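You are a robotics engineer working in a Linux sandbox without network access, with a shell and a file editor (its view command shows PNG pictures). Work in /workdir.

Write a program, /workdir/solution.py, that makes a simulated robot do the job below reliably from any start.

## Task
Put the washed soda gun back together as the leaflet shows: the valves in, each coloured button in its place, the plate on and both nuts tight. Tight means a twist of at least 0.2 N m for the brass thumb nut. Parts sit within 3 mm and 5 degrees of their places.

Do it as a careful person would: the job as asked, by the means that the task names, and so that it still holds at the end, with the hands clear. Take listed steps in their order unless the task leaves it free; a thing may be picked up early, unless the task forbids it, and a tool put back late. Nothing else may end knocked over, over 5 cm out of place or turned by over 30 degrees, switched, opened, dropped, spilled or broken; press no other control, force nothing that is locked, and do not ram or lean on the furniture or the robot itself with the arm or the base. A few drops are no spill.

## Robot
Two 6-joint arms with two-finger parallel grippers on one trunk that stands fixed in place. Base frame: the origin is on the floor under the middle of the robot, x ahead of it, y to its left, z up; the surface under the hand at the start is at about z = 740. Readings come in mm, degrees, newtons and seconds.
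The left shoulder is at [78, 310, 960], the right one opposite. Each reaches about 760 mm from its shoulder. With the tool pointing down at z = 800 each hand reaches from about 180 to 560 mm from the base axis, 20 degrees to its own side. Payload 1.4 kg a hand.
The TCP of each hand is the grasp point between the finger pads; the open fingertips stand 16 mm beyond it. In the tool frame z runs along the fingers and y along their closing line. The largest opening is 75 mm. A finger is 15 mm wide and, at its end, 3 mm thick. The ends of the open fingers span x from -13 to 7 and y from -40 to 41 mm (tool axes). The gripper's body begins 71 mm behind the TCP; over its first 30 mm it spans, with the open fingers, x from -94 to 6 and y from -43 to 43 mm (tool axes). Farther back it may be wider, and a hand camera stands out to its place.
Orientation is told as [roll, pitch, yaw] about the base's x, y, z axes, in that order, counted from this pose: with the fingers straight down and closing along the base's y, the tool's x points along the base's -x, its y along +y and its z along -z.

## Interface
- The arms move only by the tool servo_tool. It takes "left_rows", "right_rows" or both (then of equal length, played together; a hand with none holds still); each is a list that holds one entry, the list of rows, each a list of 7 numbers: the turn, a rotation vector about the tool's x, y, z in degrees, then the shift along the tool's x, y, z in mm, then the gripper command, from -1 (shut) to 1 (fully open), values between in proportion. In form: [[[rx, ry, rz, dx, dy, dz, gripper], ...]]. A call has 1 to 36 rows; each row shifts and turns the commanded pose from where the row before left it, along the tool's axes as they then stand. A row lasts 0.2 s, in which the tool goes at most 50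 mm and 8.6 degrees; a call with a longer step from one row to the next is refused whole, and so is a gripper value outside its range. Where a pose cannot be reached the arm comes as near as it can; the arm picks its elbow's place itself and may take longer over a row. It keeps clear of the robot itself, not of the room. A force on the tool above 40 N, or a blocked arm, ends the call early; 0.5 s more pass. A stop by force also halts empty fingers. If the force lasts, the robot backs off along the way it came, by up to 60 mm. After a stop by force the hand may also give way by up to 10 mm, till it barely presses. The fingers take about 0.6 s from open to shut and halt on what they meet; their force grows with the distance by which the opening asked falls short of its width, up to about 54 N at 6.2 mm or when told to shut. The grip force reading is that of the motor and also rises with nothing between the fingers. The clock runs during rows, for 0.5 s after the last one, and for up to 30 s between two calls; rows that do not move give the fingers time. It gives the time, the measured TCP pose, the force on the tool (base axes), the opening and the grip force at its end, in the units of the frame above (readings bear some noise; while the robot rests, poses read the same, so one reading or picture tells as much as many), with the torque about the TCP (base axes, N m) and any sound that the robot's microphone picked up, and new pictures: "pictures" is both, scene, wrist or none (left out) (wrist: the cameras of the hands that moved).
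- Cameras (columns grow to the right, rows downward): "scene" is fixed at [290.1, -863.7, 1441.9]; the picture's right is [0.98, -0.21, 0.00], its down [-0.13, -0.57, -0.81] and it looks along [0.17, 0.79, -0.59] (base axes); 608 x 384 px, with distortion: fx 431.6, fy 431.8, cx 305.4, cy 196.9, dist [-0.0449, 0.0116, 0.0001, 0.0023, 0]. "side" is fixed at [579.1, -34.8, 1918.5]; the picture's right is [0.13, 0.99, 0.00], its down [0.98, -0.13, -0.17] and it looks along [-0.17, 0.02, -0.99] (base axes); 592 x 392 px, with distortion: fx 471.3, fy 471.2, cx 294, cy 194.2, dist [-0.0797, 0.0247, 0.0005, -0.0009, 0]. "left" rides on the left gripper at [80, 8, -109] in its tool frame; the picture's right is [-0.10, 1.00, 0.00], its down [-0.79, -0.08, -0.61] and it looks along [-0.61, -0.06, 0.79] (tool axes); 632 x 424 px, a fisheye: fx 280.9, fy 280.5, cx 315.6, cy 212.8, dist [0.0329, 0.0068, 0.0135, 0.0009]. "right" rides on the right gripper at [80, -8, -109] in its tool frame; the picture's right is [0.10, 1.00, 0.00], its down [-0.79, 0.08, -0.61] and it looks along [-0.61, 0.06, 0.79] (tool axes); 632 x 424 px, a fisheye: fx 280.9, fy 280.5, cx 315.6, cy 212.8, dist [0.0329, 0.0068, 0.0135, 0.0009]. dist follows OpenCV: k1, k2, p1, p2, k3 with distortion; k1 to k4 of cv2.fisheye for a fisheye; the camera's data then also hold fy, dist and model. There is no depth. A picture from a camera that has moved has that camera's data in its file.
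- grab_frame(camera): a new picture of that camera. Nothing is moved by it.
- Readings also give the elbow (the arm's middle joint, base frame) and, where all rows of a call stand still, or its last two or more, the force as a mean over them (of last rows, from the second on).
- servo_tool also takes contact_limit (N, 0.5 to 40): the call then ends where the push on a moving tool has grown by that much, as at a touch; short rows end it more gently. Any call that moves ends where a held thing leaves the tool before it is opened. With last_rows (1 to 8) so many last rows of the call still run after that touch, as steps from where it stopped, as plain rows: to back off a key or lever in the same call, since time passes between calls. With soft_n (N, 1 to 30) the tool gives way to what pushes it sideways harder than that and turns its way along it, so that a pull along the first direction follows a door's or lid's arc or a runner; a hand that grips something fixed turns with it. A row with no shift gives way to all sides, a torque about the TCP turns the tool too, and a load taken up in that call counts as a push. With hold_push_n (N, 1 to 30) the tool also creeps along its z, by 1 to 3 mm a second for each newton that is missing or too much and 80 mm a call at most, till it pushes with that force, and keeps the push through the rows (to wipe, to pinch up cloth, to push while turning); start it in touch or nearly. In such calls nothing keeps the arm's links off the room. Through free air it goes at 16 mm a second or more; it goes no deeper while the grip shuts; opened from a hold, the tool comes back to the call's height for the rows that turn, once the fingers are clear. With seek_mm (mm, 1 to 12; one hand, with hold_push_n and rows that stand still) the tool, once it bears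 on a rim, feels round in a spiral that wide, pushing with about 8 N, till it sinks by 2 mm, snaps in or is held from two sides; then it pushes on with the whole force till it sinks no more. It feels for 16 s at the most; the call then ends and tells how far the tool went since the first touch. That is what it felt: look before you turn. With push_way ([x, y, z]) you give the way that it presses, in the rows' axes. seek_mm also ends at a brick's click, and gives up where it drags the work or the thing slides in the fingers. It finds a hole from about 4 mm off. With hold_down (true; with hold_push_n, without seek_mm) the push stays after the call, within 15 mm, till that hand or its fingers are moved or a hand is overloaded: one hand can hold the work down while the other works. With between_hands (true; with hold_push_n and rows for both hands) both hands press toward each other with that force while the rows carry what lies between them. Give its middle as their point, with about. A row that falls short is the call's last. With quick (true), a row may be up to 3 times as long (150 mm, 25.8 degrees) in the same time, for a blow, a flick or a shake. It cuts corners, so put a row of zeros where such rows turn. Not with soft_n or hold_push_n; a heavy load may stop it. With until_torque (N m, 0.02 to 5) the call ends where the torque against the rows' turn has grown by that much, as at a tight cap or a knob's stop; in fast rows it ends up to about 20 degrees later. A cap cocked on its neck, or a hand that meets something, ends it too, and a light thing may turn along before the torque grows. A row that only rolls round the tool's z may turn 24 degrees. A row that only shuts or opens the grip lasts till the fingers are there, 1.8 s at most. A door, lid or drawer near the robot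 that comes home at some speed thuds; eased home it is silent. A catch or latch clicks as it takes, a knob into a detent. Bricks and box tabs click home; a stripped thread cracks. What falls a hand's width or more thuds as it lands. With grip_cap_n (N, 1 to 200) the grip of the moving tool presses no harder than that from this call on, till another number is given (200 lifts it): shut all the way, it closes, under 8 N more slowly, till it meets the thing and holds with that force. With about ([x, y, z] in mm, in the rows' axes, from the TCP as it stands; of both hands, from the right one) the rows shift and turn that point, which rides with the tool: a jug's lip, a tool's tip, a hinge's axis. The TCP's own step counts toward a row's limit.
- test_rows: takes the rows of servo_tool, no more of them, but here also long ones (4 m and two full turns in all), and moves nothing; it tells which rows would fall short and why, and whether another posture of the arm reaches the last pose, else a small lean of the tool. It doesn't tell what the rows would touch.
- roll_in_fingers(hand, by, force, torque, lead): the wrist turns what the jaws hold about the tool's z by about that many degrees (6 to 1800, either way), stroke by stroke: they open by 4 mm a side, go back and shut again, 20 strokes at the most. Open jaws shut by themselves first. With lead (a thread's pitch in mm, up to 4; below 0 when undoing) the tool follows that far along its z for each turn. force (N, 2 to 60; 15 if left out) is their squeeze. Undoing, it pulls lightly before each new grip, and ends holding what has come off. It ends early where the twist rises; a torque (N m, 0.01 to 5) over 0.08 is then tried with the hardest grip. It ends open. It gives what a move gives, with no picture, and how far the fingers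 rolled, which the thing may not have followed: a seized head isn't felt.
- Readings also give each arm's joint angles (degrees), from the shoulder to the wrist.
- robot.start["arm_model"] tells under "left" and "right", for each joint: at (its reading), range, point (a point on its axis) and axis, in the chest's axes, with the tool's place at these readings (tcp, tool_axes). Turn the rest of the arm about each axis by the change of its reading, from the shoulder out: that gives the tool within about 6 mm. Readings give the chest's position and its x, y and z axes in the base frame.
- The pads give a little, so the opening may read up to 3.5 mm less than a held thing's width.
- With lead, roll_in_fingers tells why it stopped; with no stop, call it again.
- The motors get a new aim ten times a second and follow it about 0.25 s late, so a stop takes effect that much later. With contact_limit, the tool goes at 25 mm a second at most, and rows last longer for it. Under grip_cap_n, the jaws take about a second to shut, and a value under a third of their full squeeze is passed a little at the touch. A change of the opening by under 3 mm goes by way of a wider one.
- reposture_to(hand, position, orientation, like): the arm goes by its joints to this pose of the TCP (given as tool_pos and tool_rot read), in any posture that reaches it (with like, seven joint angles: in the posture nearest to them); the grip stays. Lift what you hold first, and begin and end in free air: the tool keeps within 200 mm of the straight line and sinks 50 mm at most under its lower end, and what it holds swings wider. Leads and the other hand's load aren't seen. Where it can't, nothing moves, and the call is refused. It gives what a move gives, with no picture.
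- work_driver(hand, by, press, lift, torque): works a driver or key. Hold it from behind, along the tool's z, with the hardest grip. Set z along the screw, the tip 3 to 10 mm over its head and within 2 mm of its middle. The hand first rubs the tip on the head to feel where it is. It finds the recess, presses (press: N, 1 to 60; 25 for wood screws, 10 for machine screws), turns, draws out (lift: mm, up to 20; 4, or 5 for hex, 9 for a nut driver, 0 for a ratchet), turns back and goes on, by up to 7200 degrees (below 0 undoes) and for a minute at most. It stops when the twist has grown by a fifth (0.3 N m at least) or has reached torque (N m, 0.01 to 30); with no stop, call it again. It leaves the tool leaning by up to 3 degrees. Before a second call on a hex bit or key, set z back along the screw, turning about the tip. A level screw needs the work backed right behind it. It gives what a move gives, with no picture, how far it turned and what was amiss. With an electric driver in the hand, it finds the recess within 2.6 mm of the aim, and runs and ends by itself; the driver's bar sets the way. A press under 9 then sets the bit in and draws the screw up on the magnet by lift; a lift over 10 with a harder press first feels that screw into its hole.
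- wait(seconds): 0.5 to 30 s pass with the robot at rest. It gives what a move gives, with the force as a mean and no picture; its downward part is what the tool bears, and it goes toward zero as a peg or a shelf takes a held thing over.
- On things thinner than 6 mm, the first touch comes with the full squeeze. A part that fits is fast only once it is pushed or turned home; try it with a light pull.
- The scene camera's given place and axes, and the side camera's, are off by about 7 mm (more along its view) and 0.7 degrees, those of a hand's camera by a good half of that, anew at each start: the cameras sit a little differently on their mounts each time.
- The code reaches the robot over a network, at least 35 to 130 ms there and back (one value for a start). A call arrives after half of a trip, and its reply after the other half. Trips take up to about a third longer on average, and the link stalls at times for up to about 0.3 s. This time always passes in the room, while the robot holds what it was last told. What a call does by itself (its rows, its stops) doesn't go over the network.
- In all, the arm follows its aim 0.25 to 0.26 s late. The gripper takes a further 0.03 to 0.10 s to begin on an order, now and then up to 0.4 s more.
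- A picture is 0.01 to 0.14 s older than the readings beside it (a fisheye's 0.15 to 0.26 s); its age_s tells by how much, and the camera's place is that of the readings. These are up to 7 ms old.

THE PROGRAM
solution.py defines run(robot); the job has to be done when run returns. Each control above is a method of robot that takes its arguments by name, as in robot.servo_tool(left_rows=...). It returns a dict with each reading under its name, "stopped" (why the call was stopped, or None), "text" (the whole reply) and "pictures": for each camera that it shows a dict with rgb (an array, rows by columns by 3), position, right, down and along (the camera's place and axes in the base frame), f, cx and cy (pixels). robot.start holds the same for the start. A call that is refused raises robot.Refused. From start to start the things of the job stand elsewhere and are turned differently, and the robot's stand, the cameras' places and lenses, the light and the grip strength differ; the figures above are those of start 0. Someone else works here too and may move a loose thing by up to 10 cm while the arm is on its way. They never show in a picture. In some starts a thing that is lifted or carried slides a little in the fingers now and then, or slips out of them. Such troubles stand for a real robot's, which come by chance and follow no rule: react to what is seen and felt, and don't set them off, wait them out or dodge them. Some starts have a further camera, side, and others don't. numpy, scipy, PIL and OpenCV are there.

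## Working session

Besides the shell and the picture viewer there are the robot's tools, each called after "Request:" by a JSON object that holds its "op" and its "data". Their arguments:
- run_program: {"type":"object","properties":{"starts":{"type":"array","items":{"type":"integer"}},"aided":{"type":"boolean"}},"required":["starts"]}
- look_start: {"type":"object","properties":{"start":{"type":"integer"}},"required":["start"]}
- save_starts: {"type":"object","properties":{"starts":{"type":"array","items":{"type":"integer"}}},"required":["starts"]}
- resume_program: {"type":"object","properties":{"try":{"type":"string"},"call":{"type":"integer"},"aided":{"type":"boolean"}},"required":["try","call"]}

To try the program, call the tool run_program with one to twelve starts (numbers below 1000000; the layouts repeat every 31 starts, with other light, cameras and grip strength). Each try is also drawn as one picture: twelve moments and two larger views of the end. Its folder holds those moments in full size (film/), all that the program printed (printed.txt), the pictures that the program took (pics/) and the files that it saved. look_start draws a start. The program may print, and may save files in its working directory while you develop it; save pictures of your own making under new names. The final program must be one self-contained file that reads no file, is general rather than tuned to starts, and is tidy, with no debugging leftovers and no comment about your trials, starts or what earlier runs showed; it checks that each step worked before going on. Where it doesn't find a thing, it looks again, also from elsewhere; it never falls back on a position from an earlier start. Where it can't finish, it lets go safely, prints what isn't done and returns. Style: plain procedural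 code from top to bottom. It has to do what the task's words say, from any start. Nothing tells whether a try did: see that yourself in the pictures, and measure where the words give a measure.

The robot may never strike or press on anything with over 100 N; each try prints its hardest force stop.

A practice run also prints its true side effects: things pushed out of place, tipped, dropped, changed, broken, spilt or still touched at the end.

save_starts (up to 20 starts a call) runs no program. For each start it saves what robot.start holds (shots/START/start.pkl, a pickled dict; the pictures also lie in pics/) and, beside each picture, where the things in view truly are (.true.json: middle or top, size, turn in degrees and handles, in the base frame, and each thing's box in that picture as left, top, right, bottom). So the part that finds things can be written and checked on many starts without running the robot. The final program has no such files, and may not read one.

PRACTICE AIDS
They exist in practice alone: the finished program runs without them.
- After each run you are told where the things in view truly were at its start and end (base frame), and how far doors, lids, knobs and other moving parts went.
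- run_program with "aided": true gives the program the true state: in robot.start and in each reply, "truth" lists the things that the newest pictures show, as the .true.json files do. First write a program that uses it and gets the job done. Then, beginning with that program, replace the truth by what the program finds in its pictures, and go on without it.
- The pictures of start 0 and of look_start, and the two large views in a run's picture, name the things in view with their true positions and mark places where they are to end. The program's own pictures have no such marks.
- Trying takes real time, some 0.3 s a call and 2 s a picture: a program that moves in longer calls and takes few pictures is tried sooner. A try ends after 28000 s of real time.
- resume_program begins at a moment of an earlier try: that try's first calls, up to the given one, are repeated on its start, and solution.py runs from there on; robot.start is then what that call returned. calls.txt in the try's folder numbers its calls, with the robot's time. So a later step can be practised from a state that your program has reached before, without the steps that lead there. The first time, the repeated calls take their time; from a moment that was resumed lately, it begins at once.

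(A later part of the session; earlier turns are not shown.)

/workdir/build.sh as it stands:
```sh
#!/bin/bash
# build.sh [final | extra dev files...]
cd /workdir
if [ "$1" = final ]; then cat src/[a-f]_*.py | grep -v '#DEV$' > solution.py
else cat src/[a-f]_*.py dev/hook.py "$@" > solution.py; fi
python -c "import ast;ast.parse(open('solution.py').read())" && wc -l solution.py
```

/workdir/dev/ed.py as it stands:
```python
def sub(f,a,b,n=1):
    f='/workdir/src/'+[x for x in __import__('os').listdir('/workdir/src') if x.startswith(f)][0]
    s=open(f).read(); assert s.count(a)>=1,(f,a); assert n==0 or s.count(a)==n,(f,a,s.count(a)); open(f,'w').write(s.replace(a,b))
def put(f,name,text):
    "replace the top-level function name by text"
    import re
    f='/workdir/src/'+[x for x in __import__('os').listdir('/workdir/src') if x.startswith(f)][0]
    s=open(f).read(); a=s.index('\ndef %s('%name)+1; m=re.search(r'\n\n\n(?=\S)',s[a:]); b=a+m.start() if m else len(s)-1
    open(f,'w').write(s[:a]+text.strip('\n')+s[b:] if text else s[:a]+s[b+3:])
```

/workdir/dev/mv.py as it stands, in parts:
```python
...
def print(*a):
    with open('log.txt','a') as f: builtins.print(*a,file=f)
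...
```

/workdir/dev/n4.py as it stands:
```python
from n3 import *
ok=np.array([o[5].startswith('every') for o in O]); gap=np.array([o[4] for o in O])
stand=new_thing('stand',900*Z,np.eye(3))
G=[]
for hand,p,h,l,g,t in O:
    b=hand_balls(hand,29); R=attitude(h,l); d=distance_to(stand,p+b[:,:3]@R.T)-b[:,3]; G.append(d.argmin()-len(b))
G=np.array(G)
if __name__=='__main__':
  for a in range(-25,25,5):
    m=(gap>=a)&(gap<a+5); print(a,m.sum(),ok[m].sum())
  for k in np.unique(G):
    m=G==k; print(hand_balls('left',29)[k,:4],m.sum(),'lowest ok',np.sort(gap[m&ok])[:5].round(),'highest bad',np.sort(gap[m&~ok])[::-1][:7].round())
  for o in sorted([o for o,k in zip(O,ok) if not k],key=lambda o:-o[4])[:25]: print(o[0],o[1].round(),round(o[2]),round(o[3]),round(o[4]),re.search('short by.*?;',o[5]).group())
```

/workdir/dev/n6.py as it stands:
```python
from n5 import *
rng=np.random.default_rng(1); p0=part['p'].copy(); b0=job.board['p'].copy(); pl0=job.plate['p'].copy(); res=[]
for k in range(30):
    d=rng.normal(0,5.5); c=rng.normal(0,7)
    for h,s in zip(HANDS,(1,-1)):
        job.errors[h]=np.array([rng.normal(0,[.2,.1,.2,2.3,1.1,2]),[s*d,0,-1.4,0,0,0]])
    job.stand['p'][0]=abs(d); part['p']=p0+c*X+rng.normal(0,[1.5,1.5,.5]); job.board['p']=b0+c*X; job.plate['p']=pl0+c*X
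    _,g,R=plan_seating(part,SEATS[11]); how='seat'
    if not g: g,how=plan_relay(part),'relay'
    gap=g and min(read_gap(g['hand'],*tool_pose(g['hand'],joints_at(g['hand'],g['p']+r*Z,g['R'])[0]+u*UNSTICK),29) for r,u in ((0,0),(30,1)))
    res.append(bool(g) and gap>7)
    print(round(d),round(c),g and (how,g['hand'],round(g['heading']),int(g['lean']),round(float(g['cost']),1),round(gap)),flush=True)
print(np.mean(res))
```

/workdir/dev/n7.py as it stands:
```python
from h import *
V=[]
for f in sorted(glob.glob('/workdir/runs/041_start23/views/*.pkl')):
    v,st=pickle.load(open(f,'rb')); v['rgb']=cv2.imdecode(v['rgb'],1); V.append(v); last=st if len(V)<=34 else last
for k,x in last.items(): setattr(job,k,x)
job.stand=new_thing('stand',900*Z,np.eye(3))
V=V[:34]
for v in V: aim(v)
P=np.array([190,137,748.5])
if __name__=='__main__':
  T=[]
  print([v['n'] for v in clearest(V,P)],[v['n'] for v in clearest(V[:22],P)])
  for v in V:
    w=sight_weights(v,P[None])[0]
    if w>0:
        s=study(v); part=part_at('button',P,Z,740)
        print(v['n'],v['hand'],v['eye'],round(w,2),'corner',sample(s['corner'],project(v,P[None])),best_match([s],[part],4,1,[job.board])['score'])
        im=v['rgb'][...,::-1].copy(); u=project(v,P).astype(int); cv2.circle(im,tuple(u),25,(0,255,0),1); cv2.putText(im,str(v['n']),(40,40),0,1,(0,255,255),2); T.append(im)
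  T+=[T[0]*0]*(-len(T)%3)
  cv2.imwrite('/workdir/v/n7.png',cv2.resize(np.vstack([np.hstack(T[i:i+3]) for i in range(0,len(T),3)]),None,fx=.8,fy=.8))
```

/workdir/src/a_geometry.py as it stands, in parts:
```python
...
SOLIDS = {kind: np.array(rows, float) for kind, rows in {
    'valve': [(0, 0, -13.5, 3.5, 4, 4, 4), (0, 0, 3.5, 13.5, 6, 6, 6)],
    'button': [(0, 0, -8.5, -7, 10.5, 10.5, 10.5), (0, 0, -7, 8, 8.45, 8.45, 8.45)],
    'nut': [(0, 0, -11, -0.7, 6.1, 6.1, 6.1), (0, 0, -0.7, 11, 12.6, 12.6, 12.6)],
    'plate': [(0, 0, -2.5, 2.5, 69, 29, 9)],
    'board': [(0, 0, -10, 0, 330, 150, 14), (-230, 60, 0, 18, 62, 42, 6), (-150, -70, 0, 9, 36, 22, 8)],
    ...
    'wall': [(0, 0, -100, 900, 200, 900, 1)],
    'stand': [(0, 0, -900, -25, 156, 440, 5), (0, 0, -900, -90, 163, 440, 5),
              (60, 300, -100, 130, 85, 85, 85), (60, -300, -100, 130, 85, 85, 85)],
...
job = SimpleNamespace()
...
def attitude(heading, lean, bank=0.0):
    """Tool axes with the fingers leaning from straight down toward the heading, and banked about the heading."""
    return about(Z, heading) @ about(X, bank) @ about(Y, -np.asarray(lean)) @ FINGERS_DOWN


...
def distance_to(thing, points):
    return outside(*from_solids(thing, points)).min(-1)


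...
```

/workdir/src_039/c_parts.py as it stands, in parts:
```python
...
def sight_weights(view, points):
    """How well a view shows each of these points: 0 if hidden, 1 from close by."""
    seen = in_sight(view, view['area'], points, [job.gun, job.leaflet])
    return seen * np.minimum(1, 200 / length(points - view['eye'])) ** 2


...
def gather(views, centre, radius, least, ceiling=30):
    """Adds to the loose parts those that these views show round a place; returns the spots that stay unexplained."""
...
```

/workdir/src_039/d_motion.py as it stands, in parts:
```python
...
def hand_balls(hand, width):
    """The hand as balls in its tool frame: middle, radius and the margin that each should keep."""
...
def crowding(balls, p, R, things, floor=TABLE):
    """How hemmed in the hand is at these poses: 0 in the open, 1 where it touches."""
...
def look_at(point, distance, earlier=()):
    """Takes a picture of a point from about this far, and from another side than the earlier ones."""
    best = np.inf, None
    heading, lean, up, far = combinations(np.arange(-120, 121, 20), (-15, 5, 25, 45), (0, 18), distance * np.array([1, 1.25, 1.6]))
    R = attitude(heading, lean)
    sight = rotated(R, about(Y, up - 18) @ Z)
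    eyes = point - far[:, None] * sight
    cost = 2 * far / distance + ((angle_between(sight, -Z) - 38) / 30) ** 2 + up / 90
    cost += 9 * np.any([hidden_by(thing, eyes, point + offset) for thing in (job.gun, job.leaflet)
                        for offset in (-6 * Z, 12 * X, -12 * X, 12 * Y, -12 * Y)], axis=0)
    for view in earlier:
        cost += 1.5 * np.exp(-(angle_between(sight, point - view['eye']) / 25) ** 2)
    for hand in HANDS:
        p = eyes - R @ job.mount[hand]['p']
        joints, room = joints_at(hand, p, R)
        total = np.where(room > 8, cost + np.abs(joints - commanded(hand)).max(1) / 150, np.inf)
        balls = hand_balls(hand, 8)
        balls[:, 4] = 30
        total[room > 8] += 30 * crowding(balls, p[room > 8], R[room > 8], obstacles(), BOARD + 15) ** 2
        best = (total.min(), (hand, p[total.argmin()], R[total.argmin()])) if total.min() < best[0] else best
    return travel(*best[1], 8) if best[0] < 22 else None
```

```bash
cd /workdir; cp src_039/*.py src/; cd dev; cat > n9.py <<'EOF'
from n4 import *
for top in (-25,-30,-35,-40):
    SOLIDS['stand'][0,3]=top
    g=np.array([(distance_to(stand,p+b[:,:3]@attitude(h,l).T)-b[:,3]).min() for hand,p,h,l,_,t in O for b in [hand_balls(hand,29)[:-2]]])
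    c=np.array([crowding(hand_balls(hand,29),p[None],attitude(h,l)[None],[stand],0)[0] for hand,p,h,l,_,t in O for job.loose in [[]]])
    print(top,'highest bad',np.sort(g[~ok])[-6:],'lowest ok',np.sort(g[ok])[:4],'allowed by planner',(c<.72).sum(),'of them refused',((c<.72)&~ok).sum())
EOF
python n9.py
python - <<'EOF'
from ed import *
sub('a',"'stand': [(0, 0, -900, -25, 156,","'stand': [(0, 0, -900, -35, 156,")
sub('c',"points, [job.gun, job.leaflet])","points, [job.gun, job.leaflet, job.stand])")
sub('d',"for thing in (job.gun, job.leaflet)","for thing in (job.gun, job.leaflet, job.stand)")
EOF
(python n6.py > /tmp/after.txt; python - <<'EOF' >> /tmp/after.txt
from n7 import *
job.stand['p'][0]=11.8; job.loose=[job.plate]; t=time.time()
gather(V[:4]+V[5:9]+V[10:22],job.board['p'],1000,.45); print(time.time()-t,[(p['kind'],p['p'].round().tolist()) for p in job.loose if p['kind']=='button'])
EOF
) & python p3.py 23 16 9 29 12 22 18 0 28 14; wait; cat /tmp/after.txt
```

```text
660
-25 highest bad [ 5.79  6.48  7.27  8.14  9.3  15.7 ] lowest ok [-4.04 -2.42 -1.16 -0.77] allowed by planner 184 of them refused 2
-30 highest bad [ 5.79  6.48  7.33  8.14  9.31 15.7 ] lowest ok [-4.04 -2.42 -1.16 -0.14] allowed by planner 210 of them refused 2
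-35 highest bad [ 6.48  7.39  8.14  8.43  9.98 15.7 ] lowest ok [-4.04 -2.42 -1.16 -0.14] allowed by planner 233 of them refused 3
-40 highest bad [ 8.1   8.14  9.46  9.67 11.59 15.7 ] lowest ok [-4.04 -2.42 -1.16 -0.14] allowed by planner 257 of them refused 7
23 12s drags [(0, 190, 2)] gun [424. -13.] 82 relays 2 r10 l15 l15 l20 l15 l15 l-15 r15 l15 r15 r15 r15 r25 r15 r20 
16 9s drags [(1, 110, 0)] gun [425.  66.] -118 relays 0 l10 l15 l15 l20 l10 l10 r25 l15 l15 r25 r20 r15 r25 l30 l15 
9 23s drags [(1, 160, 6)] gun [419.  73.] -147 relays 6 l15 r20 r15 r30 l10 r15 l10 r20 l10 l25 l20 r15 l10 r30!9 r15 
29 14s drags [(1, 199, 3)] gun [428. -46.] 132 relays 4 l25 r10 l15 l25 l20 l15 r20 l20 l15 l25 l20 l15 l20 l30 l30 
12 15s drags [(0, 140, 3)] gun [426. -12.] 10 relays 3 l15 r15 r20 l15 l20 l20 r10 r15 r15 r10 l15 r15 l15 r10 r25 
22 14s drags [(1, 110, 4)] gun [421. -61.] -137 relays 4 r15 l25 r10 l20 l20 l20 r-5 r10 l25 r15 r10 r10 r10 r20 r25 
18 14s drags [(1, 190, 1), (0, 150, 1)] gun [454. -66.] -82 relays 2 r15 r15 l30 l25 l25 l30 r15 r-20 l30 r15 r15 r30 r15 r15 r15 
0 18s drags [(1, 100, 2), (0, 50, 0)] gun [426.  76.] -111 relays 4 l10 r25 l15 l15 l20 r15 l25 l15 l15 l10 r20 r15 l15 l20 l10 
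28 7s drags [(0, 40, 0)] gun [460.  50.] -81 relays 1 l15 l15 l20 l20 r30 l15 l15 l20 l20 r25 r20 l30 l15 r30 r20 
14 10s drags [(1, 120, 2)] gun [426.  38.] -116 relays 2 l15 l15 l15 l15 l15 l20 l15 l15 l15 r20 r15 r15 l10 l20 r15 
2 6 ('seat', 'left', 290, -5, 1.3, 8)
-2 -5 ('seat', 'left', 330, -15, 0.4, 29)
4 5 ('seat', 'left', 310, -10, 0.6, 22)
-5 5 ('seat', 'left', 310, -10, 0.7, 31)
-9 2 ('seat', 'left', 330, -15, 0.4, 38)
4 -4 ('seat', 'left', 340, -15, 0.5, 28)
-1 5 ('seat', 'left', 330, -15, 0.4, 16)
4 11 ('seat', 'left', 300, -5, 0.7, 29)
-2 -7 ('seat', 'left', 340, -15, 0.5, 34)
-5 -3 ('seat', 'left', 340, -15, 0.5, 16)
0 1 ('seat', 'left', 340, -15, 0.5, 37)
0 -11 ('seat', 'left', 350, -15, 0.5, 37)
-4 0 ('seat', 'left', 330, -15, 0.5, 27)
4 -2 ('seat', 'left', 340, -15, 0.5, 13)
-4 -8 ('seat', 'left', 340, -15, 0.5, 11)
-3 -6 ('seat', 'left', 330, -15, 0.5, 15)
-14 22 ('seat', 'left', 340, -15, 0.5, 69)
-1 -6 ('seat', 'left', 330, -15, 0.5, 22)
8 0 ('seat', 'left', 340, -15, 0.5, 32)
-2 -2 ('seat', 'left', 310, -10, 0.8, 16)
-6 4 ('seat', 'left', 310, -10, 0.7, 33)
-6 4 ('seat', 'left', 320, -15, 0.4, 29)
-7 -8 ('seat', 'left', 340, -15, 0.5, 32)
4 -1 ('seat', 'left', 340, -15, 0.5, 24)
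6 -7 ('seat', 'left', 340, -15, 0.5, 16)
-2 7 ('seat', 'left', 290, -5, 1.3, 16)
6 10 ('seat', 'left', 290, -5, 1.2, 4)
7 12 ('seat', 'left', 310, -10, 0.5, 18)
1 2 ('seat', 'left', 310, -10, 0.7, 16)
1 1 ('seat', 'left', 310, -10, 0.7, 18)
0.9666666666666667
13.44408106803894 [('button', [316.0, -230.0, 758.0]), ('button', [190.0, 137.0, 748.0]), ('button', [354.0, -323.0, 748.0]), ('button', [345.0, -182.0, 759.0]), ('button', [402.0, -292.0, 748.0])]
```

```bash
cd /workdir; ./build.sh final; python dev/lint.py; diff sol_039.py solution.py; cp solution.py sol_042.py; cp -r src src_042; ls runs | grep -E "start(178|240|271|22[5-9]|23[0-5])$"
```

```text
2058 solution.py
unused top set()
job attrs set() set()
longest 140
60c60
<     'stand': [(0, 0, -900, -25, 156, 440, 5), (60, 300, -100, 130, 85, 85, 85), (60, -300, -100, 130, 85, 85, 85)],
---
>     'stand': [(0, 0, -900, -35, 156, 440, 5), (60, 300, -100, 130, 85, 85, 85), (60, -300, -100, 130, 85, 85, 85)],
699c699
<     seen = in_sight(view, view['area'], points, [job.gun, job.leaflet])
---
>     seen = in_sight(view, view['area'], points, [job.gun, job.leaflet, job.stand])
979c979
<     cost += 9 * np.any([hidden_by(thing, eyes, point + offset) for thing in (job.gun, job.leaflet)
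---
>     cost += 9 * np.any([hidden_by(thing, eyes, point + offset) for thing in (job.gun, job.leaflet, job.stand)
```

Request:
{"op": "run_program", "data": {"starts": [178,240,271,225,226,227,228,229,230,231,233,235]}}

```text
start 178: the program ran to its end; ended at 1394 s after 677 calls; force stops 0; side effects: none; picture: runs/042_start178/film.png
truly, at the start (base frame, mm): soda gun body middle [523.0, 85.0, 803.0], turned 134.0 degrees; gun valve middle [539.0, 233.0, 753.0], turned -105.0 degrees; blue gun button middle [353.0, -183.0, 758.0], turned -176.0 degrees; gun valve middle [414.0, 421.0, 753.0], turned -16.0 degrees; brown gun button middle [411.0, -292.0, 748.0], turned -5.0 degrees; gun valve middle [247.0, 82.0, 763.0], turned -169.0 degrees; yellow gun button middle [367.0, 57.0, 758.0], turned -11.0 degrees; gun valve middle [355.0, 400.0, 753.0], turned 36.0 degrees; green gun button middle [363.0, -324.0, 748.0], turned -82.0 degrees; gun valve middle [508.0, 236.0, 763.0], turned 24.0 degrees; red gun button middle [324.0, -231.0, 758.0], turned -140.0 degrees; gun valve middle [543.0, 372.0, 753.0], turned 175.0 degrees; orange gun button middle [200.0, 135.0, 748.0], turned -118.0 degrees; button plate middle [300.0, 205.0, 761.0], turned -90.0 degrees; brass thumb nut middle [472.0, -126.0, 761.0], turned 38.0 degrees; brass thumb nut middle [509.0, -249.0, 761.0], turned -98.0 degrees
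truly, at the end (base frame, mm): soda gun body middle [437.0, 26.0, 805.0], turned 81.0 degrees; blue gun button middle [415.0, -26.0, 847.0], turned -162.0 degrees; brown gun button middle [419.0, 2.0, 847.0], turned -17.0 degrees; yellow gun button middle [423.0, 29.0, 847.0], turned -20.0 degrees; green gun button middle [443.0, -30.0, 847.0], turned -48.0 degrees; red gun button middle [447.0, -4.0, 847.0], turned -122.0 degrees; orange gun button middle [451.0, 24.0, 847.0], turned 53.0 degrees; button plate middle [433.0, -1.0, 844.0], turned -99.0 degrees; brass thumb nut middle [424.0, -58.0, 857.0], turned 25.0 degrees; brass thumb nut middle [442.0, 57.0, 857.0], turned -86.0 degrees; soda gun leaflet middle [657.0, -297.0, 873.0], turned -91.0 degrees; blue parts board middle [369.0, 55.0, 754.0], turned -90.0 degrees
nut 1 holds against a twist of 0.44 N m
nut 2 holds against a twist of 0.48 N m
done

start 240: the program ran to its end; ended at 1337 s after 655 calls; force stops 0; side effects: none; picture: runs/042_start240/film.png
truly, at the start (base frame, mm): soda gun body middle [523.0, 85.0, 803.0], turned 134.0 degrees; gun valve middle [539.0, 233.0, 753.0], turned -105.0 degrees; blue gun button middle [353.0, -183.0, 758.0], turned -176.0 degrees; gun valve middle [414.0, 421.0, 753.0], turned -16.0 degrees; brown gun button middle [411.0, -292.0, 748.0], turned -5.0 degrees; gun valve middle [247.0, 82.0, 763.0], turned -169.0 degrees; yellow gun button middle [367.0, 57.0, 758.0], turned -11.0 degrees; gun valve middle [355.0, 400.0, 753.0], turned 36.0 degrees; green gun button middle [363.0, -324.0, 748.0], turned -82.0 degrees; gun valve middle [508.0, 236.0, 763.0], turned 24.0 degrees; red gun button middle [324.0, -231.0,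 758.0], turned -140.0 degrees; gun valve middle [543.0, 372.0, 753.0], turned 175.0 degrees; orange gun button middle [200.0, 135.0, 748.0], turned -118.0 degrees; button plate middle [300.0, 205.0, 761.0], turned -90.0 degrees; brass thumb nut middle [472.0, -126.0, 761.0], turned 38.0 degrees; brass thumb nut middle [509.0, -249.0, 761.0], turned -98.0 degrees
truly, at the end (base frame, mm): soda gun body middle [455.0, 35.0, 805.0], turned 91.0 degrees; blue gun button middle [442.0, -21.0, 847.0], turned -160.0 degrees; gun valve middle [441.0, 35.0, 834.0], turned -74.0 degrees; brown gun button middle [442.0, 7.0, 847.0], turned 78.0 degrees; gun valve middle [442.0, -20.0, 834.0], turned 152.0 degrees; yellow gun button middle [441.0, 35.0, 847.0], turned -13.0 degrees; gun valve middle [442.0, 8.0, 834.0], turned -17.0 degrees; green gun button middle [469.0, -21.0, 847.0], turned -41.0 degrees; red gun button middle [470.0, 8.0, 847.0], turned -142.0 degrees; gun valve middle [469.0, 35.0, 834.0], turned 137.0 degrees; orange gun button middle [469.0, 35.0, 847.0], turned -36.0 degrees; button plate middle [455.0, 7.0, 844.0], turned -90.0 degrees; brass thumb nut middle [456.0, -51.0, 857.0], turned 3.0 degrees; brass thumb nut middle [455.0, 65.0, 857.0], turned -102.0 degrees; soda gun leaflet middle [657.0, -296.0, 873.0], turned -91.0 degrees; blue parts board middle [369.0, 55.0, 754.0], turned -90.0 degrees
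nut 1 holds against a twist of 0.48 N m
nut 2 holds against a twist of 0.60 N m
done

start 271: the program ran to its end; ended at 1364 s after 679 calls; force stops 0; side effects: none; picture: runs/042_start271/film.png
truly, at the start (base frame, mm): soda gun body middle [523.0, 85.0, 803.0], turned 134.0 degrees; gun valve middle [539.0, 233.0, 753.0], turned -105.0 degrees; blue gun button middle [353.0, -183.0, 758.0], turned -176.0 degrees; gun valve middle [414.0, 421.0, 753.0], turned -16.0 degrees; brown gun button middle [411.0, -292.0, 748.0], turned -5.0 degrees; gun valve middle [247.0, 82.0, 763.0], turned -169.0 degrees; yellow gun button middle [367.0, 57.0, 758.0], turned -11.0 degrees; gun valve middle [355.0, 400.0, 753.0], turned 36.0 degrees; green gun button middle [363.0, -324.0, 748.0], turned -82.0 degrees; gun valve middle [508.0, 236.0, 763.0], turned 24.0 degrees; red gun button middle [324.0, -231.0, 758.0], turned -140.0 degrees; gun valve middle [543.0, 372.0, 753.0], turned 175.0 degrees; orange gun button middle [200.0, 135.0, 748.0], turned -118.0 degrees; button plate middle [300.0, 205.0, 761.0], turned -90.0 degrees; brass thumb nut middle [472.0, -126.0, 761.0], turned 38.0 degrees; brass thumb nut middle [509.0, -249.0, 761.0], turned -98.0 degrees
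truly, at the end (base frame, mm): soda gun body middle [449.0, 23.0, 805.0], turned 86.0 degrees; gun valve middle [461.0, -5.0, 834.0], turned -132.0 degrees; blue gun button middle [431.0, -30.0, 847.0], turned -167.0 degrees; gun valve middle [435.0, 25.0, 834.0], turned -80.0 degrees; brown gun button middle [433.0, -3.0, 847.0], turned -16.0 degrees; gun valve middle [431.0, -31.0, 834.0], turned 153.0 degrees; yellow gun button middle [435.0, 25.0, 847.0], turned -51.0 degrees; gun valve middle [433.0, -3.0, 834.0], turned -21.0 degrees; green gun button middle [459.0, -32.0, 847.0], turned -44.0 degrees; red gun button middle [461.0, -4.0, 847.0], turned -130.0 degrees; orange gun button middle [463.0, 22.0, 847.0], turned -37.0 degrees; button plate middle [447.0, -4.0, 844.0], turned -94.0 degrees; brass thumb nut middle [443.0, -62.0, 857.0], turned 24.0 degrees; brass thumb nut middle [452.0, 54.0, 857.0], turned -92.0 degrees; soda gun leaflet middle [657.0, -296.0, 873.0], turned -91.0 degrees; blue parts board middle [369.0, 55.0, 754.0], turned -90.0 degrees
nut 1 holds against a twist of 0.44 N m
nut 2 holds against a twist of 0.50 N m
done

start 225: the program ran to its end; ended at 1432 s after 709 calls; force stops 0; side effects: none; picture: runs/042_start225/film.png
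truly, at the start (base frame, mm): soda gun body middle [535.0, 3.0, 805.0], turned -90.0 degrees; gun valve middle [479.0, 253.0, 763.0], turned -121.0 degrees; blue gun button middle [425.0, 53.0, 758.0], turned 90.0 degrees; gun valve middle [493.0, 343.0, 753.0], turned -168.0 degrees; brown gun button middle [282.0, 36.0, 748.0], turned -71.0 degrees; gun valve middle [450.0, 294.0, 763.0], turned -170.0 degrees; yellow gun button middle [443.0, -269.0, 758.0], turned -21.0 degrees; gun valve middle [629.0, 239.0, 753.0], turned 104.0 degrees; green gun button middle [600.0, -211.0, 758.0], turned -168.0 degrees; gun valve middle [454.0, -60.0, 763.0], turned -40.0 degrees; red gun button middle [460.0, -137.0, 758.0], turned 7.0 degrees; gun valve middle [365.0, 277.0, 763.0], turned -16.0 degrees; orange gun button middle [359.0, -28.0, 758.0], turned 156.0 degrees; button plate middle [400.0, 155.0, 761.0], turned -90.0 degrees; brass thumb nut middle [548.0, -311.0, 761.0], turned 18.0 degrees; brass thumb nut middle [310.0, -44.0, 751.0], turned -118.0 degrees
truly, at the end (base frame, mm): soda gun body middle [460.0, -77.0, 805.0], turned -133.0 degrees; gun valve middle [470.0, -87.0, 834.0], turned -163.0 degrees; blue gun button middle [508.0, -46.0, 847.0], turned 72.0 degrees; brown gun button middle [489.0, -67.0, 847.0], turned -148.0 degrees; yellow gun button middle [470.0, -87.0, 847.0], turned -3.0 degrees; gun valve middle [450.0, -68.0, 834.0], turned 61.0 degrees; green gun button middle [488.0, -27.0, 847.0], turned -141.0 degrees; gun valve middle [468.0, -48.0, 834.0], turned -48.0 degrees; red gun button middle [469.0, -48.0, 847.0], turned 16.0 degrees; orange gun button middle [450.0, -68.0, 847.0], turned 134.0 degrees; button plate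 middle [480.0, -57.0, 844.0], turned -133.0 degrees; brass thumb nut middle [439.0, -99.0, 857.0], turned 13.0 degrees; brass thumb nut middle [519.0, -15.0, 857.0], turned 174.0 degrees
nut 1 holds against a twist of 0.44 N m
nut 2 holds against a twist of 0.40 N m
done

start 226: the program ran to its end; ended at 1427 s after 690 calls; force stops 0; side effects: none; picture: runs/042_start226/film.png
truly, at the start (base frame, mm): soda gun body middle [515.0, 158.0, 804.0], turned -174.0 degrees; gun valve middle [288.0, 63.0, 763.0], turned 48.0 degrees; blue gun button middle [442.0, -85.0, 758.0], turned -73.0 degrees; gun valve middle [524.0, 387.0, 753.0], turned 79.0 degrees; brown gun button middle [424.0, 61.0, 758.0], turned -159.0 degrees; gun valve middle [340.0, -63.0, 763.0], turned 115.0 degrees; yellow gun button middle [246.0, -45.0, 758.0], turned 60.0 degrees; gun valve middle [350.0, 113.0, 763.0], turned 100.0 degrees; green gun button middle [299.0, 18.0, 758.0], turned 110.0 degrees; gun valve middle [381.0, 358.0, 763.0], turned 71.0 degrees; red gun button middle [506.0, -133.0, 758.0], turned -52.0 degrees; gun valve middle [484.0, -49.0, 763.0], turned 171.0 degrees; orange gun button middle [228.0, 86.0, 758.0], turned 112.0 degrees; button plate middle [300.0, 205.0, 761.0], turned -90.0 degrees; brass thumb nut middle [517.0, 42.0, 761.0], turned 104.0 degrees; brass thumb nut middle [294.0, -267.0, 761.0], turned 54.0 degrees
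truly, at the end (base frame, mm): soda gun body middle [407.0, 8.0, 805.0], turned -120.0 degrees; gun valve middle [433.0, 25.0, 834.0], turned 46.0 degrees; blue gun button middle [447.0, 49.0, 847.0], turned -54.0 degrees; brown gun button middle [433.0, 24.0, 847.0], turned -150.0 degrees; gun valve middle [423.0, 63.0, 834.0], turned 105.0 degrees; yellow gun button middle [419.0, 1.0, 847.0], turned 101.0 degrees; gun valve middle [419.0, 1.0, 834.0], turned 104.0 degrees; green gun button middle [423.0, 63.0, 847.0], turned 116.0 degrees; gun valve middle [447.0, 49.0, 834.0], turned 38.0 degrees; red gun button middle [409.0, 39.0, 847.0], turned -33.0 degrees; gun valve middle [395.0, 15.0, 834.0], turned 175.0 degrees; orange gun button middle [394.0, 15.0, 847.0], turned 67.0 degrees; button plate middle [421.0, 31.0, 844.0], turned -120.0 degrees; brass thumb nut middle [392.0, -18.0, 857.0], turned 38.0 degrees; brass thumb nut middle [450.0, 82.0, 857.0], turned 14.0 degrees; blue parts board middle [370.0, 54.0, 754.0], turned -90.0 degrees
nut 1 holds against a twist of 0.41 N m
nut 2 holds against a twist of 0.61 N m
done

start 227: the program ran to its end; ended at 1475 s after 716 calls; force stops 0; side effects: none; picture: runs/042_start227/film.png
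truly, at the start (base frame, mm): soda gun body middle [576.0, 64.0, 804.0], turned -12.0 degrees; gun valve middle [607.0, 247.0, 763.0], turned -172.0 degrees; blue gun button middle [403.0, 76.0, 758.0], turned 57.0 degrees; gun valve middle [335.0, 91.0, 763.0], turned 13.0 degrees; brown gun button middle [610.0, -65.0, 758.0], turned 31.0 degrees; gun valve middle [363.0, 9.0, 763.0], turned -43.0 degrees; yellow gun button middle [384.0, -243.0, 758.0], turned 72.0 degrees; gun valve middle [416.0, 22.0, 763.0], turned 100.0 degrees; green gun button middle [488.0, -336.0, 748.0], turned 25.0 degrees; gun valve middle [644.0, 323.0, 753.0], turned -35.0 degrees; red gun button middle [504.0, -80.0, 758.0], turned -114.0 degrees; gun valve middle [313.0, 160.0, 753.0], turned 44.0 degrees; orange gun button middle [613.0, -234.0, 758.0], turned 76.0 degrees; button plate middle [400.0, 205.0, 761.0], turned -90.0 degrees; brass thumb nut middle [450.0, -321.0, 751.0], turned 127.0 degrees; brass thumb nut middle [507.0, -168.0, 761.0], turned 17.0 degrees
truly, at the end (base frame, mm): soda gun body middle [478.0, 30.0, 805.0], turned 11.0 degrees; gun valve middle [453.0, 11.0, 834.0], turned 146.0 degrees; blue gun button middle [421.0, 34.0, 847.0], turned -2.0 degrees; brown gun button middle [448.0, 39.0, 847.0], turned 39.0 degrees; yellow gun button middle [476.0, 45.0, 847.0], turned 98.0 degrees; green gun button middle [426.0, 6.0, 847.0], turned 62.0 degrees; gun valve middle [482.0, 17.0, 834.0], turned -62.0 degrees; red gun button middle [453.0, 11.0, 847.0], turned -107.0 degrees; orange gun button middle [481.0, 17.0, 847.0], turned 102.0 degrees; button plate middle [451.0, 25.0, 844.0], turned 11.0 degrees; brass thumb nut middle [508.0,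 36.0, 857.0], turned -85.0 degrees; brass thumb nut middle [394.0, 14.0, 857.0], turned 10.0 degrees; door lever middle [89.0, 722.0, 1021.0], turned to -0.0 degrees (shut 0.0, open 40.0); blue parts board middle [469.0, 55.0, 754.0], turned -90.0 degrees
truly, parts that move: door lever turns from 0 (shut) to 40 (open) degrees: -0 at the start, -0 to -0 on the way, -0 at the end
nut 1 holds against a twist of 0.53 N m
nut 2 holds against a twist of 0.42 N m
done

start 228: the program ran to its end; ended at 1257 s after 624 calls; force stops 0; side effects: none; picture: runs/042_start228/film.png
truly, at the start (base frame, mm): soda gun body middle [548.0, 69.0, 805.0], turned 93.0 degrees; gun valve middle [406.0, 155.0, 763.0], turned 69.0 degrees; blue gun button middle [334.0, -170.0, 758.0], turned 28.0 degrees; gun valve middle [388.0, 44.0, 763.0], turned 31.0 degrees; brown gun button middle [507.0, -180.0, 758.0], turned 157.0 degrees; gun valve middle [589.0, 369.0, 753.0], turned 168.0 degrees; yellow gun button middle [445.0, 23.0, 758.0], turned 165.0 degrees; gun valve middle [328.0, 330.0, 763.0], turned -163.0 degrees; green gun button middle [353.0, -39.0, 758.0], turned -161.0 degrees; gun valve middle [343.0, 69.0, 763.0], turned -78.0 degrees; red gun button middle [366.0, -271.0, 758.0], turned 65.0 degrees; gun valve middle [415.0, 357.0, 763.0], turned 96.0 degrees; orange gun button middle [293.0, 183.0, 758.0], turned -60.0 degrees; button plate middle [350.0, 205.0, 761.0], turned -90.0 degrees; brass thumb nut middle [310.0, -107.0, 761.0], turned 15.0 degrees; brass thumb nut middle [455.0, -192.0, 761.0], turned 92.0 degrees
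truly, at the end (base frame, mm): soda gun body middle [442.0, 57.0, 805.0], turned 42.0 degrees; blue gun button middle [391.0, 31.0, 847.0], turned 37.0 degrees; gun valve middle [412.0, 50.0, 834.0], turned 27.0 degrees; brown gun button middle [412.0, 50.0, 847.0], turned -179.0 degrees; gun valve middle [452.0, 48.0, 834.0], turned 133.0 degrees; yellow gun button middle [432.0, 69.0, 847.0], turned 148.0 degrees; gun valve middle [391.0, 31.0, 834.0], turned 147.0 degrees; green gun button middle [410.0, 11.0, 847.0], turned -156.0 degrees; gun valve middle [410.0, 11.0, 834.0], turned -72.0 degrees; red gun button middle [431.0, 29.0, 847.0], turned 98.0 degrees; orange gun button middle [451.0, 48.0, 847.0], turned -62.0 degrees; button plate middle [421.0, 39.0, 844.0], turned 42.0 degrees; brass thumb nut middle [379.0, 0.0, 857.0], turned -13.0 degrees; brass thumb nut middle [465.0, 78.0, 857.0], turned 83.0 degrees; door lever middle [39.0, 722.0, 1021.0], turned to -0.0 degrees (shut 0.0, open 40.0); blue parts board middle [420.0, 55.0, 754.0], turned -90.0 degrees
truly, parts that move: door lever turns from 0 (shut) to 40 (open) degrees: -0 at the start, -0 to -0 on the way, -0 at the end
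nut 1 holds against a twist of 0.44 N m
nut 2 holds against a twist of 0.51 N m
done

start 229: the program ran to its end; ended at 1364 s after 670 calls; force stops 0; side effects: none; picture: runs/042_start229/film.png
truly, at the start (base frame, mm): soda gun body middle [588.0, 7.0, 802.0], turned 20.0 degrees; gun valve middle [568.0, 175.0, 763.0], turned -1.0 degrees; blue gun button middle [390.0, -197.0, 758.0], turned 127.0 degrees; gun valve middle [491.0, 369.0, 753.0], turned -135.0 degrees; brown gun button middle [255.0, -79.0, 748.0], turned -52.0 degrees; gun valve middle [343.0, 280.0, 763.0], turned -21.0 degrees; yellow gun button middle [410.0, -44.0, 758.0], turned -165.0 degrees; gun valve middle [278.0, 110.0, 763.0], turned -54.0 degrees; green gun button middle [338.0, -251.0, 758.0], turned -27.0 degrees; gun valve middle [385.0, 1.0, 763.0], turned 153.0 degrees; red gun button middle [416.0, 41.0, 758.0], turned -50.0 degrees; gun valve middle [601.0, 260.0, 753.0], turned 160.0 degrees; orange gun button middle [432.0, -138.0, 758.0], turned 153.0 degrees; button plate middle [350.0, 155.0, 761.0], turned -90.0 degrees; brass thumb nut middle [282.0, -238.0, 761.0], turned -45.0 degrees; brass thumb nut middle [393.0, -370.0, 751.0], turned -125.0 degrees
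truly, at the end (base frame, mm): soda gun body middle [454.0, 5.0, 805.0], turned -2.0 degrees; gun valve middle [426.0, -8.0, 834.0], turned -28.0 degrees; blue gun button middle [399.0, 21.0, 847.0], turned 154.0 degrees; brown gun button middle [427.0, 20.0, 847.0], turned -154.0 degrees; gun valve middle [399.0, 21.0, 834.0], turned -64.0 degrees; yellow gun button middle [455.0, 19.0, 847.0], turned -152.0 degrees; gun valve middle [427.0, 20.0, 834.0], turned -50.0 degrees; green gun button middle [399.0, -8.0, 847.0], turned 27.0 degrees; gun valve middle [455.0, 19.0, 834.0], turned 146.0 degrees; red gun button middle [426.0, -8.0, 847.0], turned -43.0 degrees; gun valve middle [454.0, -9.0, 834.0], turned 123.0 degrees; orange gun button middle [454.0, -10.0, 847.0], turned 139.0 degrees; button plate middle [426.0, 6.0, 844.0], turned -2.0 degrees; brass thumb nut middle [369.0, 8.0, 857.0], turned -69.0 degrees; brass thumb nut middle [484.0, 4.0, 857.0], turned -104.0 degrees; door lever middle [39.0, 672.0, 1021.0], turned to -0.0 degrees (shut 0.0, open 40.0)
truly, parts that move: door lever turns from 0 (shut) to 40 (open) degrees: -0 at the start, -0 to -0 on the way, -0 at the end
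nut 1 holds against a twist of 0.44 N m
nut 2 holds against a twist of 0.41 N m
done

start 230: the program ran to its end; ended at 1972 s after 882 calls; force stops 1, the hardest at 42 N; side effects: none; picture: runs/042_start230/film.png
truly, at the start (base frame, mm): soda gun body middle [535.0, -47.0, 805.0], turned -90.0 degrees; gun valve middle [304.0, 52.0, 753.0], turned 77.0 degrees; blue gun button middle [386.0, -281.0, 758.0], turned 161.0 degrees; gun valve middle [412.0, -21.0, 763.0], turned 168.0 degrees; brown gun button middle [601.0, -424.0, 748.0], turned -33.0 degrees; gun valve middle [625.0, 183.0, 753.0], turned 123.0 degrees; yellow gun button middle [634.0, -89.0, 749.0], turned 81.0 degrees; gun valve middle [343.0, 153.0, 763.0], turned -125.0 degrees; green gun button middle [389.0, -140.0, 758.0], turned 108.0 degrees; gun valve middle [408.0, 224.0, 763.0], turned 155.0 degrees; red gun button middle [405.0, -409.0, 748.0], turned 169.0 degrees; gun valve middle [530.0, 272.0, 763.0], turned -36.0 degrees; orange gun button middle [460.0, -55.0, 758.0], turned -18.0 degrees; button plate middle [400.0, 105.0, 761.0], turned -90.0 degrees; brass thumb nut middle [301.0, -164.0, 752.0], turned -96.0 degrees; brass thumb nut middle [535.0, -223.0, 761.0], turned 32.0 degrees
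truly, at the end (base frame, mm): soda gun body middle [454.0, -163.0, 805.0], turned -31.0 degrees; blue gun button middle [414.0, -122.0, 847.0], turned -174.0 degrees; brown gun button middle [438.0, -137.0, 847.0], turned -7.0 degrees; yellow gun button middle [462.0, -152.0, 847.0], turned 148.0 degrees; green gun button middle [399.0, -146.0, 847.0], turned 108.0 degrees; red gun button middle [423.0, -161.0, 847.0], turned -91.0 degrees; orange gun button middle [446.0, -176.0, 847.0], turned 7.0 degrees; button plate middle [430.0, -149.0, 844.0], turned 149.0 degrees; brass thumb nut middle [480.0, -179.0, 857.0], turned -121.0 degrees; brass thumb nut middle [381.0, -119.0, 857.0], turned -7.0 degrees; door lever middle [89.0, 622.0, 1021.0], turned to -0.0 degrees (shut 0.0, open 40.0)
truly, parts that move: door lever turns from 0 (shut) to 40 (open) degrees: -0 at the start, -0 to -0 on the way, -0 at the end
orange button: a button is not where it was
orange button: stopped in row 3 (right hand): the force on the tool passed its limit at 42 N (the readings are from after the stop); the commanded pose is now the measured one
nut 1 holds against a twist of 0.40 N m
nut 2 holds against a twist of 0.40 N m
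done

start 231: the program ran to its end; ended at 1365 s after 677 calls; force stops 0; side effects: none; picture: runs/042_start231/film.png
truly, at the start (base frame, mm): soda gun body middle [485.0, 103.0, 805.0], turned -90.0 degrees; gun valve middle [569.0, 114.0, 763.0], turned 70.0 degrees; blue gun button middle [415.0, -146.0, 758.0], turned -7.0 degrees; gun valve middle [560.0, 286.0, 763.0], turned 71.0 degrees; brown gun button middle [403.0, 12.0, 758.0], turned 118.0 degrees; gun valve middle [417.0, 251.0, 763.0], turned -65.0 degrees; yellow gun button middle [501.0, -263.0, 748.0], turned -92.0 degrees; gun valve middle [562.0, 260.0, 763.0], turned -180.0 degrees; green gun button middle [282.0, -16.0, 758.0], turned 172.0 degrees; gun valve middle [285.0, 202.0, 763.0], turned 30.0 degrees; red gun button middle [394.0, -93.0, 758.0], turned 29.0 degrees; gun valve middle [555.0, 213.0, 763.0], turned 59.0 degrees; orange gun button middle [277.0, -92.0, 758.0], turned 63.0 degrees; button plate middle [350.0, 255.0, 761.0], turned -90.0 degrees; brass thumb nut middle [543.0, -263.0, 751.0], turned -110.0 degrees; brass thumb nut middle [355.0, -161.0, 761.0], turned -74.0 degrees
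truly, at the end (base frame, mm): soda gun body middle [413.0, 5.0, 805.0], turned -106.0 degrees; gun valve middle [400.0, 9.0, 834.0], turned 55.0 degrees; blue gun button middle [441.0, 55.0, 847.0], turned 3.0 degrees; gun valve middle [426.0, 1.0, 834.0], turned -16.0 degrees; brown gun button middle [434.0, 27.0, 847.0], turned 131.0 degrees; gun valve middle [434.0, 27.0, 834.0], turned -92.0 degrees; yellow gun button middle [426.0, 1.0, 847.0], turned -52.0 degrees; gun valve middle [407.0, 35.0, 834.0], turned 147.0 degrees; green gun button middle [415.0, 63.0, 847.0], turned -164.0 degrees; red gun button middle [407.0, 35.0, 847.0], turned 59.0 degrees; gun valve middle [415.0, 62.0, 834.0], turned 34.0 degrees; orange gun button middle [400.0, 9.0, 847.0], turned 59.0 degrees; button plate middle [420.0, 31.0, 844.0], turned -106.0 degrees; brass thumb nut middle [404.0, -24.0, 857.0], turned -113.0 degrees; brass thumb nut middle [437.0, 87.0, 857.0], turned -99.0 degrees; blue parts board middle [420.0, 105.0, 754.0], turned -90.0 degrees
nut 1 holds against a twist of 0.59 N m
nut 2 holds against a twist of 0.45 N m
done

start 233: the program ran to its end; ended at 2826 s after 1264 calls; force stops 0; side effects: none; picture: runs/042_start233/film.png
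truly, at the start (base frame, mm): soda gun body middle [495.0, 74.0, 805.0], turned -74.0 degrees; gun valve middle [362.0, 181.0, 763.0], turned 138.0 degrees; blue gun button middle [429.0, -177.0, 758.0], turned 11.0 degrees; gun valve middle [539.0, 308.0, 753.0], turned -69.0 degrees; brown gun button middle [444.0, -309.0, 748.0], turned 164.0 degrees; gun valve middle [331.0, 55.0, 763.0], turned -14.0 degrees; yellow gun button middle [267.0, -80.0, 758.0], turned 37.0 degrees; gun valve middle [284.0, 34.0, 763.0], turned 40.0 degrees; green gun button middle [314.0, -271.0, 758.0], turned 88.0 degrees; gun valve middle [482.0, 300.0, 763.0], turned -51.0 degrees; red gun button middle [225.0, 13.0, 758.0], turned -176.0 degrees; gun valve middle [305.0, 367.0, 763.0], turned 13.0 degrees; orange gun button middle [497.0, -181.0, 758.0], turned -73.0 degrees; button plate middle [300.0, 205.0, 761.0], turned -90.0 degrees; brass thumb nut middle [372.0, -117.0, 761.0], turned -171.0 degrees; brass thumb nut middle [333.0, -218.0, 761.0], turned 64.0 degrees
truly, at the end (base frame, mm): soda gun body middle [444.0, 45.0, 805.0], turned -99.0 degrees; gun valve middle [462.0, 70.0, 834.0], turned 126.0 degrees; blue gun button middle [467.0, 97.0, 847.0], turned 37.0 degrees; brown gun button middle [462.0, 69.0, 847.0], turned -159.0 degrees; gun valve middle [439.0, 102.0, 834.0], turned 11.0 degrees; yellow gun button middle [459.0, 42.0, 847.0], turned 51.0 degrees; gun valve middle [459.0, 42.0, 834.0], turned 66.0 degrees; green gun button middle [440.0, 102.0, 847.0], turned 87.0 degrees; red gun button middle [434.0, 75.0, 847.0], turned -105.0 degrees; orange gun button middle [431.0, 47.0, 847.0], turned -24.0 degrees; button plate middle [449.0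, 72.0, 844.0], turned -98.0 degrees; brass thumb nut middle [372.0, -117.0, 761.0], turned -171.0 degrees; brass thumb nut middle [410.0, -219.0, 761.0], turned 66.0 degrees; soda gun leaflet middle [649.0, -312.0, 873.0], turned -88.0 degrees; blue parts board middle [370.0, 55.0, 754.0], turned -90.0 degrees
nut 1: a nut is not where it was
nut 1: the nut does not come to stand within reach
nut 1: the nut does not come to stand within reach
nut 1: the nut does not come to stand within reach
nut 1: the nut does not come to stand within reach
nut 1: the nut does not come to stand within reach
nut 1: the nut does not come to stand within reach
nut 1: the nut does not come to stand within reach
nut 1: the nut does not come to stand within reach
nut 1: the nut does not come to stand within reach
nut 1: the nut does not come to stand within reach
nut 1: the nut does not come to stand within reach
not done: nut 1, tightening nut 1, nut 2, tightening nut 2

start 235: the program ran to its end; ended at 1712 s after 815 calls; force stops 0; side effects: none; picture: runs/042_start235/film.png
truly, at the start (base frame, mm): soda gun body middle [485.0, -47.0, 805.0], turned -90.0 degrees; gun valve middle [583.0, 74.0, 753.0], turned 66.0 degrees; blue gun button middle [569.0, -66.0, 758.0], turned -113.0 degrees; gun valve middle [602.0, 186.0, 753.0], turned -103.0 degrees; brown gun button middle [395.0, -153.0, 758.0], turned 148.0 degrees; gun valve middle [486.0, 299.0, 753.0], turned -5.0 degrees; yellow gun button middle [549.0, -366.0, 758.0], turned 154.0 degrees; gun valve middle [321.0, -24.0, 763.0], turned 2.0 degrees; green gun button middle [353.0, -86.0, 758.0], turned 1.0 degrees; gun valve middle [592.0, 140.0, 753.0], turned 162.0 degrees; red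 gun button middle [257.0, -235.0, 753.0], turned 91.0 degrees; gun valve middle [285.0, 156.0, 763.0], turned 86.0 degrees; orange gun button middle [297.0, -209.0, 758.0], turned -90.0 degrees; button plate middle [350.0, 105.0, 761.0], turned -90.0 degrees; brass thumb nut middle [289.0, -128.0, 761.0], turned -39.0 degrees; brass thumb nut middle [511.0, -420.0, 751.0], turned -118.0 degrees
truly, at the end (base frame, mm): soda gun body middle [435.0, -57.0, 805.0], turned -108.0 degrees; gun valve middle [421.0, -53.0, 834.0], turned 42.0 degrees; blue gun button middle [465.0, -9.0, 847.0], turned -117.0 degrees; gun valve middle [438.0, 0.0, 834.0], turned -128.0 degrees; brown gun button middle [457.0, -35.0, 847.0], turned -179.0 degrees; gun valve middle [448.0, -62.0, 834.0], turned -41.0 degrees; yellow gun button middle [448.0, -62.0, 847.0], turned -73.0 degrees; green gun button middle [439.0, 0.0, 847.0], turned 24.0 degrees; gun valve middle [430.0, -27.0, 834.0], turned 148.0 degrees; red gun button middle [430.0, -27.0, 847.0], turned 138.0 degrees; gun valve middle [465.0, -9.0, 834.0], turned 57.0 degrees; orange gun button middle [422.0, -53.0, 847.0], turned -60.0 degrees; button plate middle [443.0, -31.0, 844.0], turned -107.0 degrees; brass thumb nut middle [461.0, 24.0, 857.0], turned -59.0 degrees; brass thumb nut middle [426.0, -86.0, 857.0], turned -53.0 degrees; door lever middle [39.0, 622.0, 1021.0], turned to -0.0 degrees (shut 0.0, open 40.0)
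truly, parts that move: door lever turns from 0 (shut) to 40 (open) degrees: -0 at the start, -0 to -0 on the way, -0 at the end
looking the table over: stopped in row 7 (right hand): the held thing left the tool; the commanded pose is now the measured one
valve 1: stopped in row 9 (right hand): the held thing left the tool; the commanded pose is now the measured one
yellow button: the fingers did not shut on the thing as they should
nut 1 holds against a twist of 0.49 N m
nut 2 holds against a twist of 0.40 N m
done
```

```bash
cd /workdir; cmp solution.py sol_042.py && echo same; ls runs/042_start233 runs/042_start233/pics | head -30; cat runs/042_start233/printed.txt | tail -30; wc -l solution.py; tail -60 runs/042_start233/calls.txt | cut -c1-220
```

```text
same
runs/042_start233:
calls.txt
film
film.png
pics
printed.txt
solution.py

runs/042_start233/pics:
000_left.json
000_left.png
000_right.json
000_right.png
000_scene.json
000_scene.png
000_side.json
000_side.png
006_left.json
006_left.png
007_left.json
007_left.png
008_left.json
008_left.png
010_left.json
010_left.png
012_right.json
012_right.png
014_right.json
014_right.png
015_right.json
nut 1: a nut is not where it was
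nut 1: the nut does not come to stand within reach
nut 1: the nut does not come to stand within reach
nut 1: the nut does not come to stand within reach
nut 1: the nut does not come to stand within reach
nut 1: the nut does not come to stand within reach
nut 1: the nut does not come to stand within reach
nut 1: the nut does not come to stand within reach
nut 1: the nut does not come to stand within reach
nut 1: the nut does not come to stand within reach
nut 1: the nut does not come to stand within reach
nut 1: the nut does not come to stand within reach
not done: nut 1, tightening nut 1, nut 2, tightening nut 2
2058 solution.py
1205 2707.2 s servo_tool
1206 2708.2 s servo_tool
1207 2710.2 s servo_tool
1208 2713.1 s servo_tool
1209 2715.6 s servo_tool
1210 2716.8 s servo_tool
1211 2717.7 s servo_tool
1212 2718.9 s servo_tool
1213 2720.9 s servo_tool
1214 2723.2 s servo_tool
1215 2725.6 s servo_tool
1216 2728.6 s servo_tool
1217 2729.6 s servo_tool
1218 2731.6 s servo_tool
1219 2734.7 s servo_tool
1220 2737.2 s servo_tool
1221 2739.6 s servo_tool
1222 2740.7 s servo_tool
1223 2743.2 s servo_tool
1224 2744.4 s servo_tool
1225 2745.3 s servo_tool
1226 2746.5 s servo_tool
1227 2748.5 s servo_tool
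1228 2751.0 s servo_tool
1229 2753.4 s servo_tool
1230 2756.4 s servo_tool
1231 2757.4 s servo_tool
1232 2759.4 s servo_tool
1233 2762.3 s servo_tool
1234 2764.8 s servo_tool
1235 2766.0 s servo_tool
1236 2767.3 s servo_tool
1237 2769.3 s servo_tool
1238 2771.6 s servo_tool
1239 2774.1 s servo_tool
1240 2777.0 s servo_tool
1241 2778.0 s servo_tool
1242 2780.0 s servo_tool
1243 2783.0 s servo_tool
1244 2785.5 s servo_tool
1245 2786.7 s servo_tool
1246 2788.0 s servo_tool
1247 2790.0 s servo_tool
1248 2792.4 s servo_tool
1249 2794.8 s servo_tool
1250 2797.8 s servo_tool
1251 2798.8 s servo_tool
1252 2800.8 s servo_tool
1253 2803.8 s servo_tool
1254 2806.2 s servo_tool
1255 2807.4 s servo_tool
1256 2808.7 s servo_tool
1257 2810.7 s servo_tool
1258 2813.2 s servo_tool
1259 2815.6 s servo_tool
1260 2818.6 s servo_tool
1261 2819.6 s servo_tool
1262 2821.6 s servo_tool
1263 2823.3 s servo_tool
1264 2826.0 s servo_tool
```

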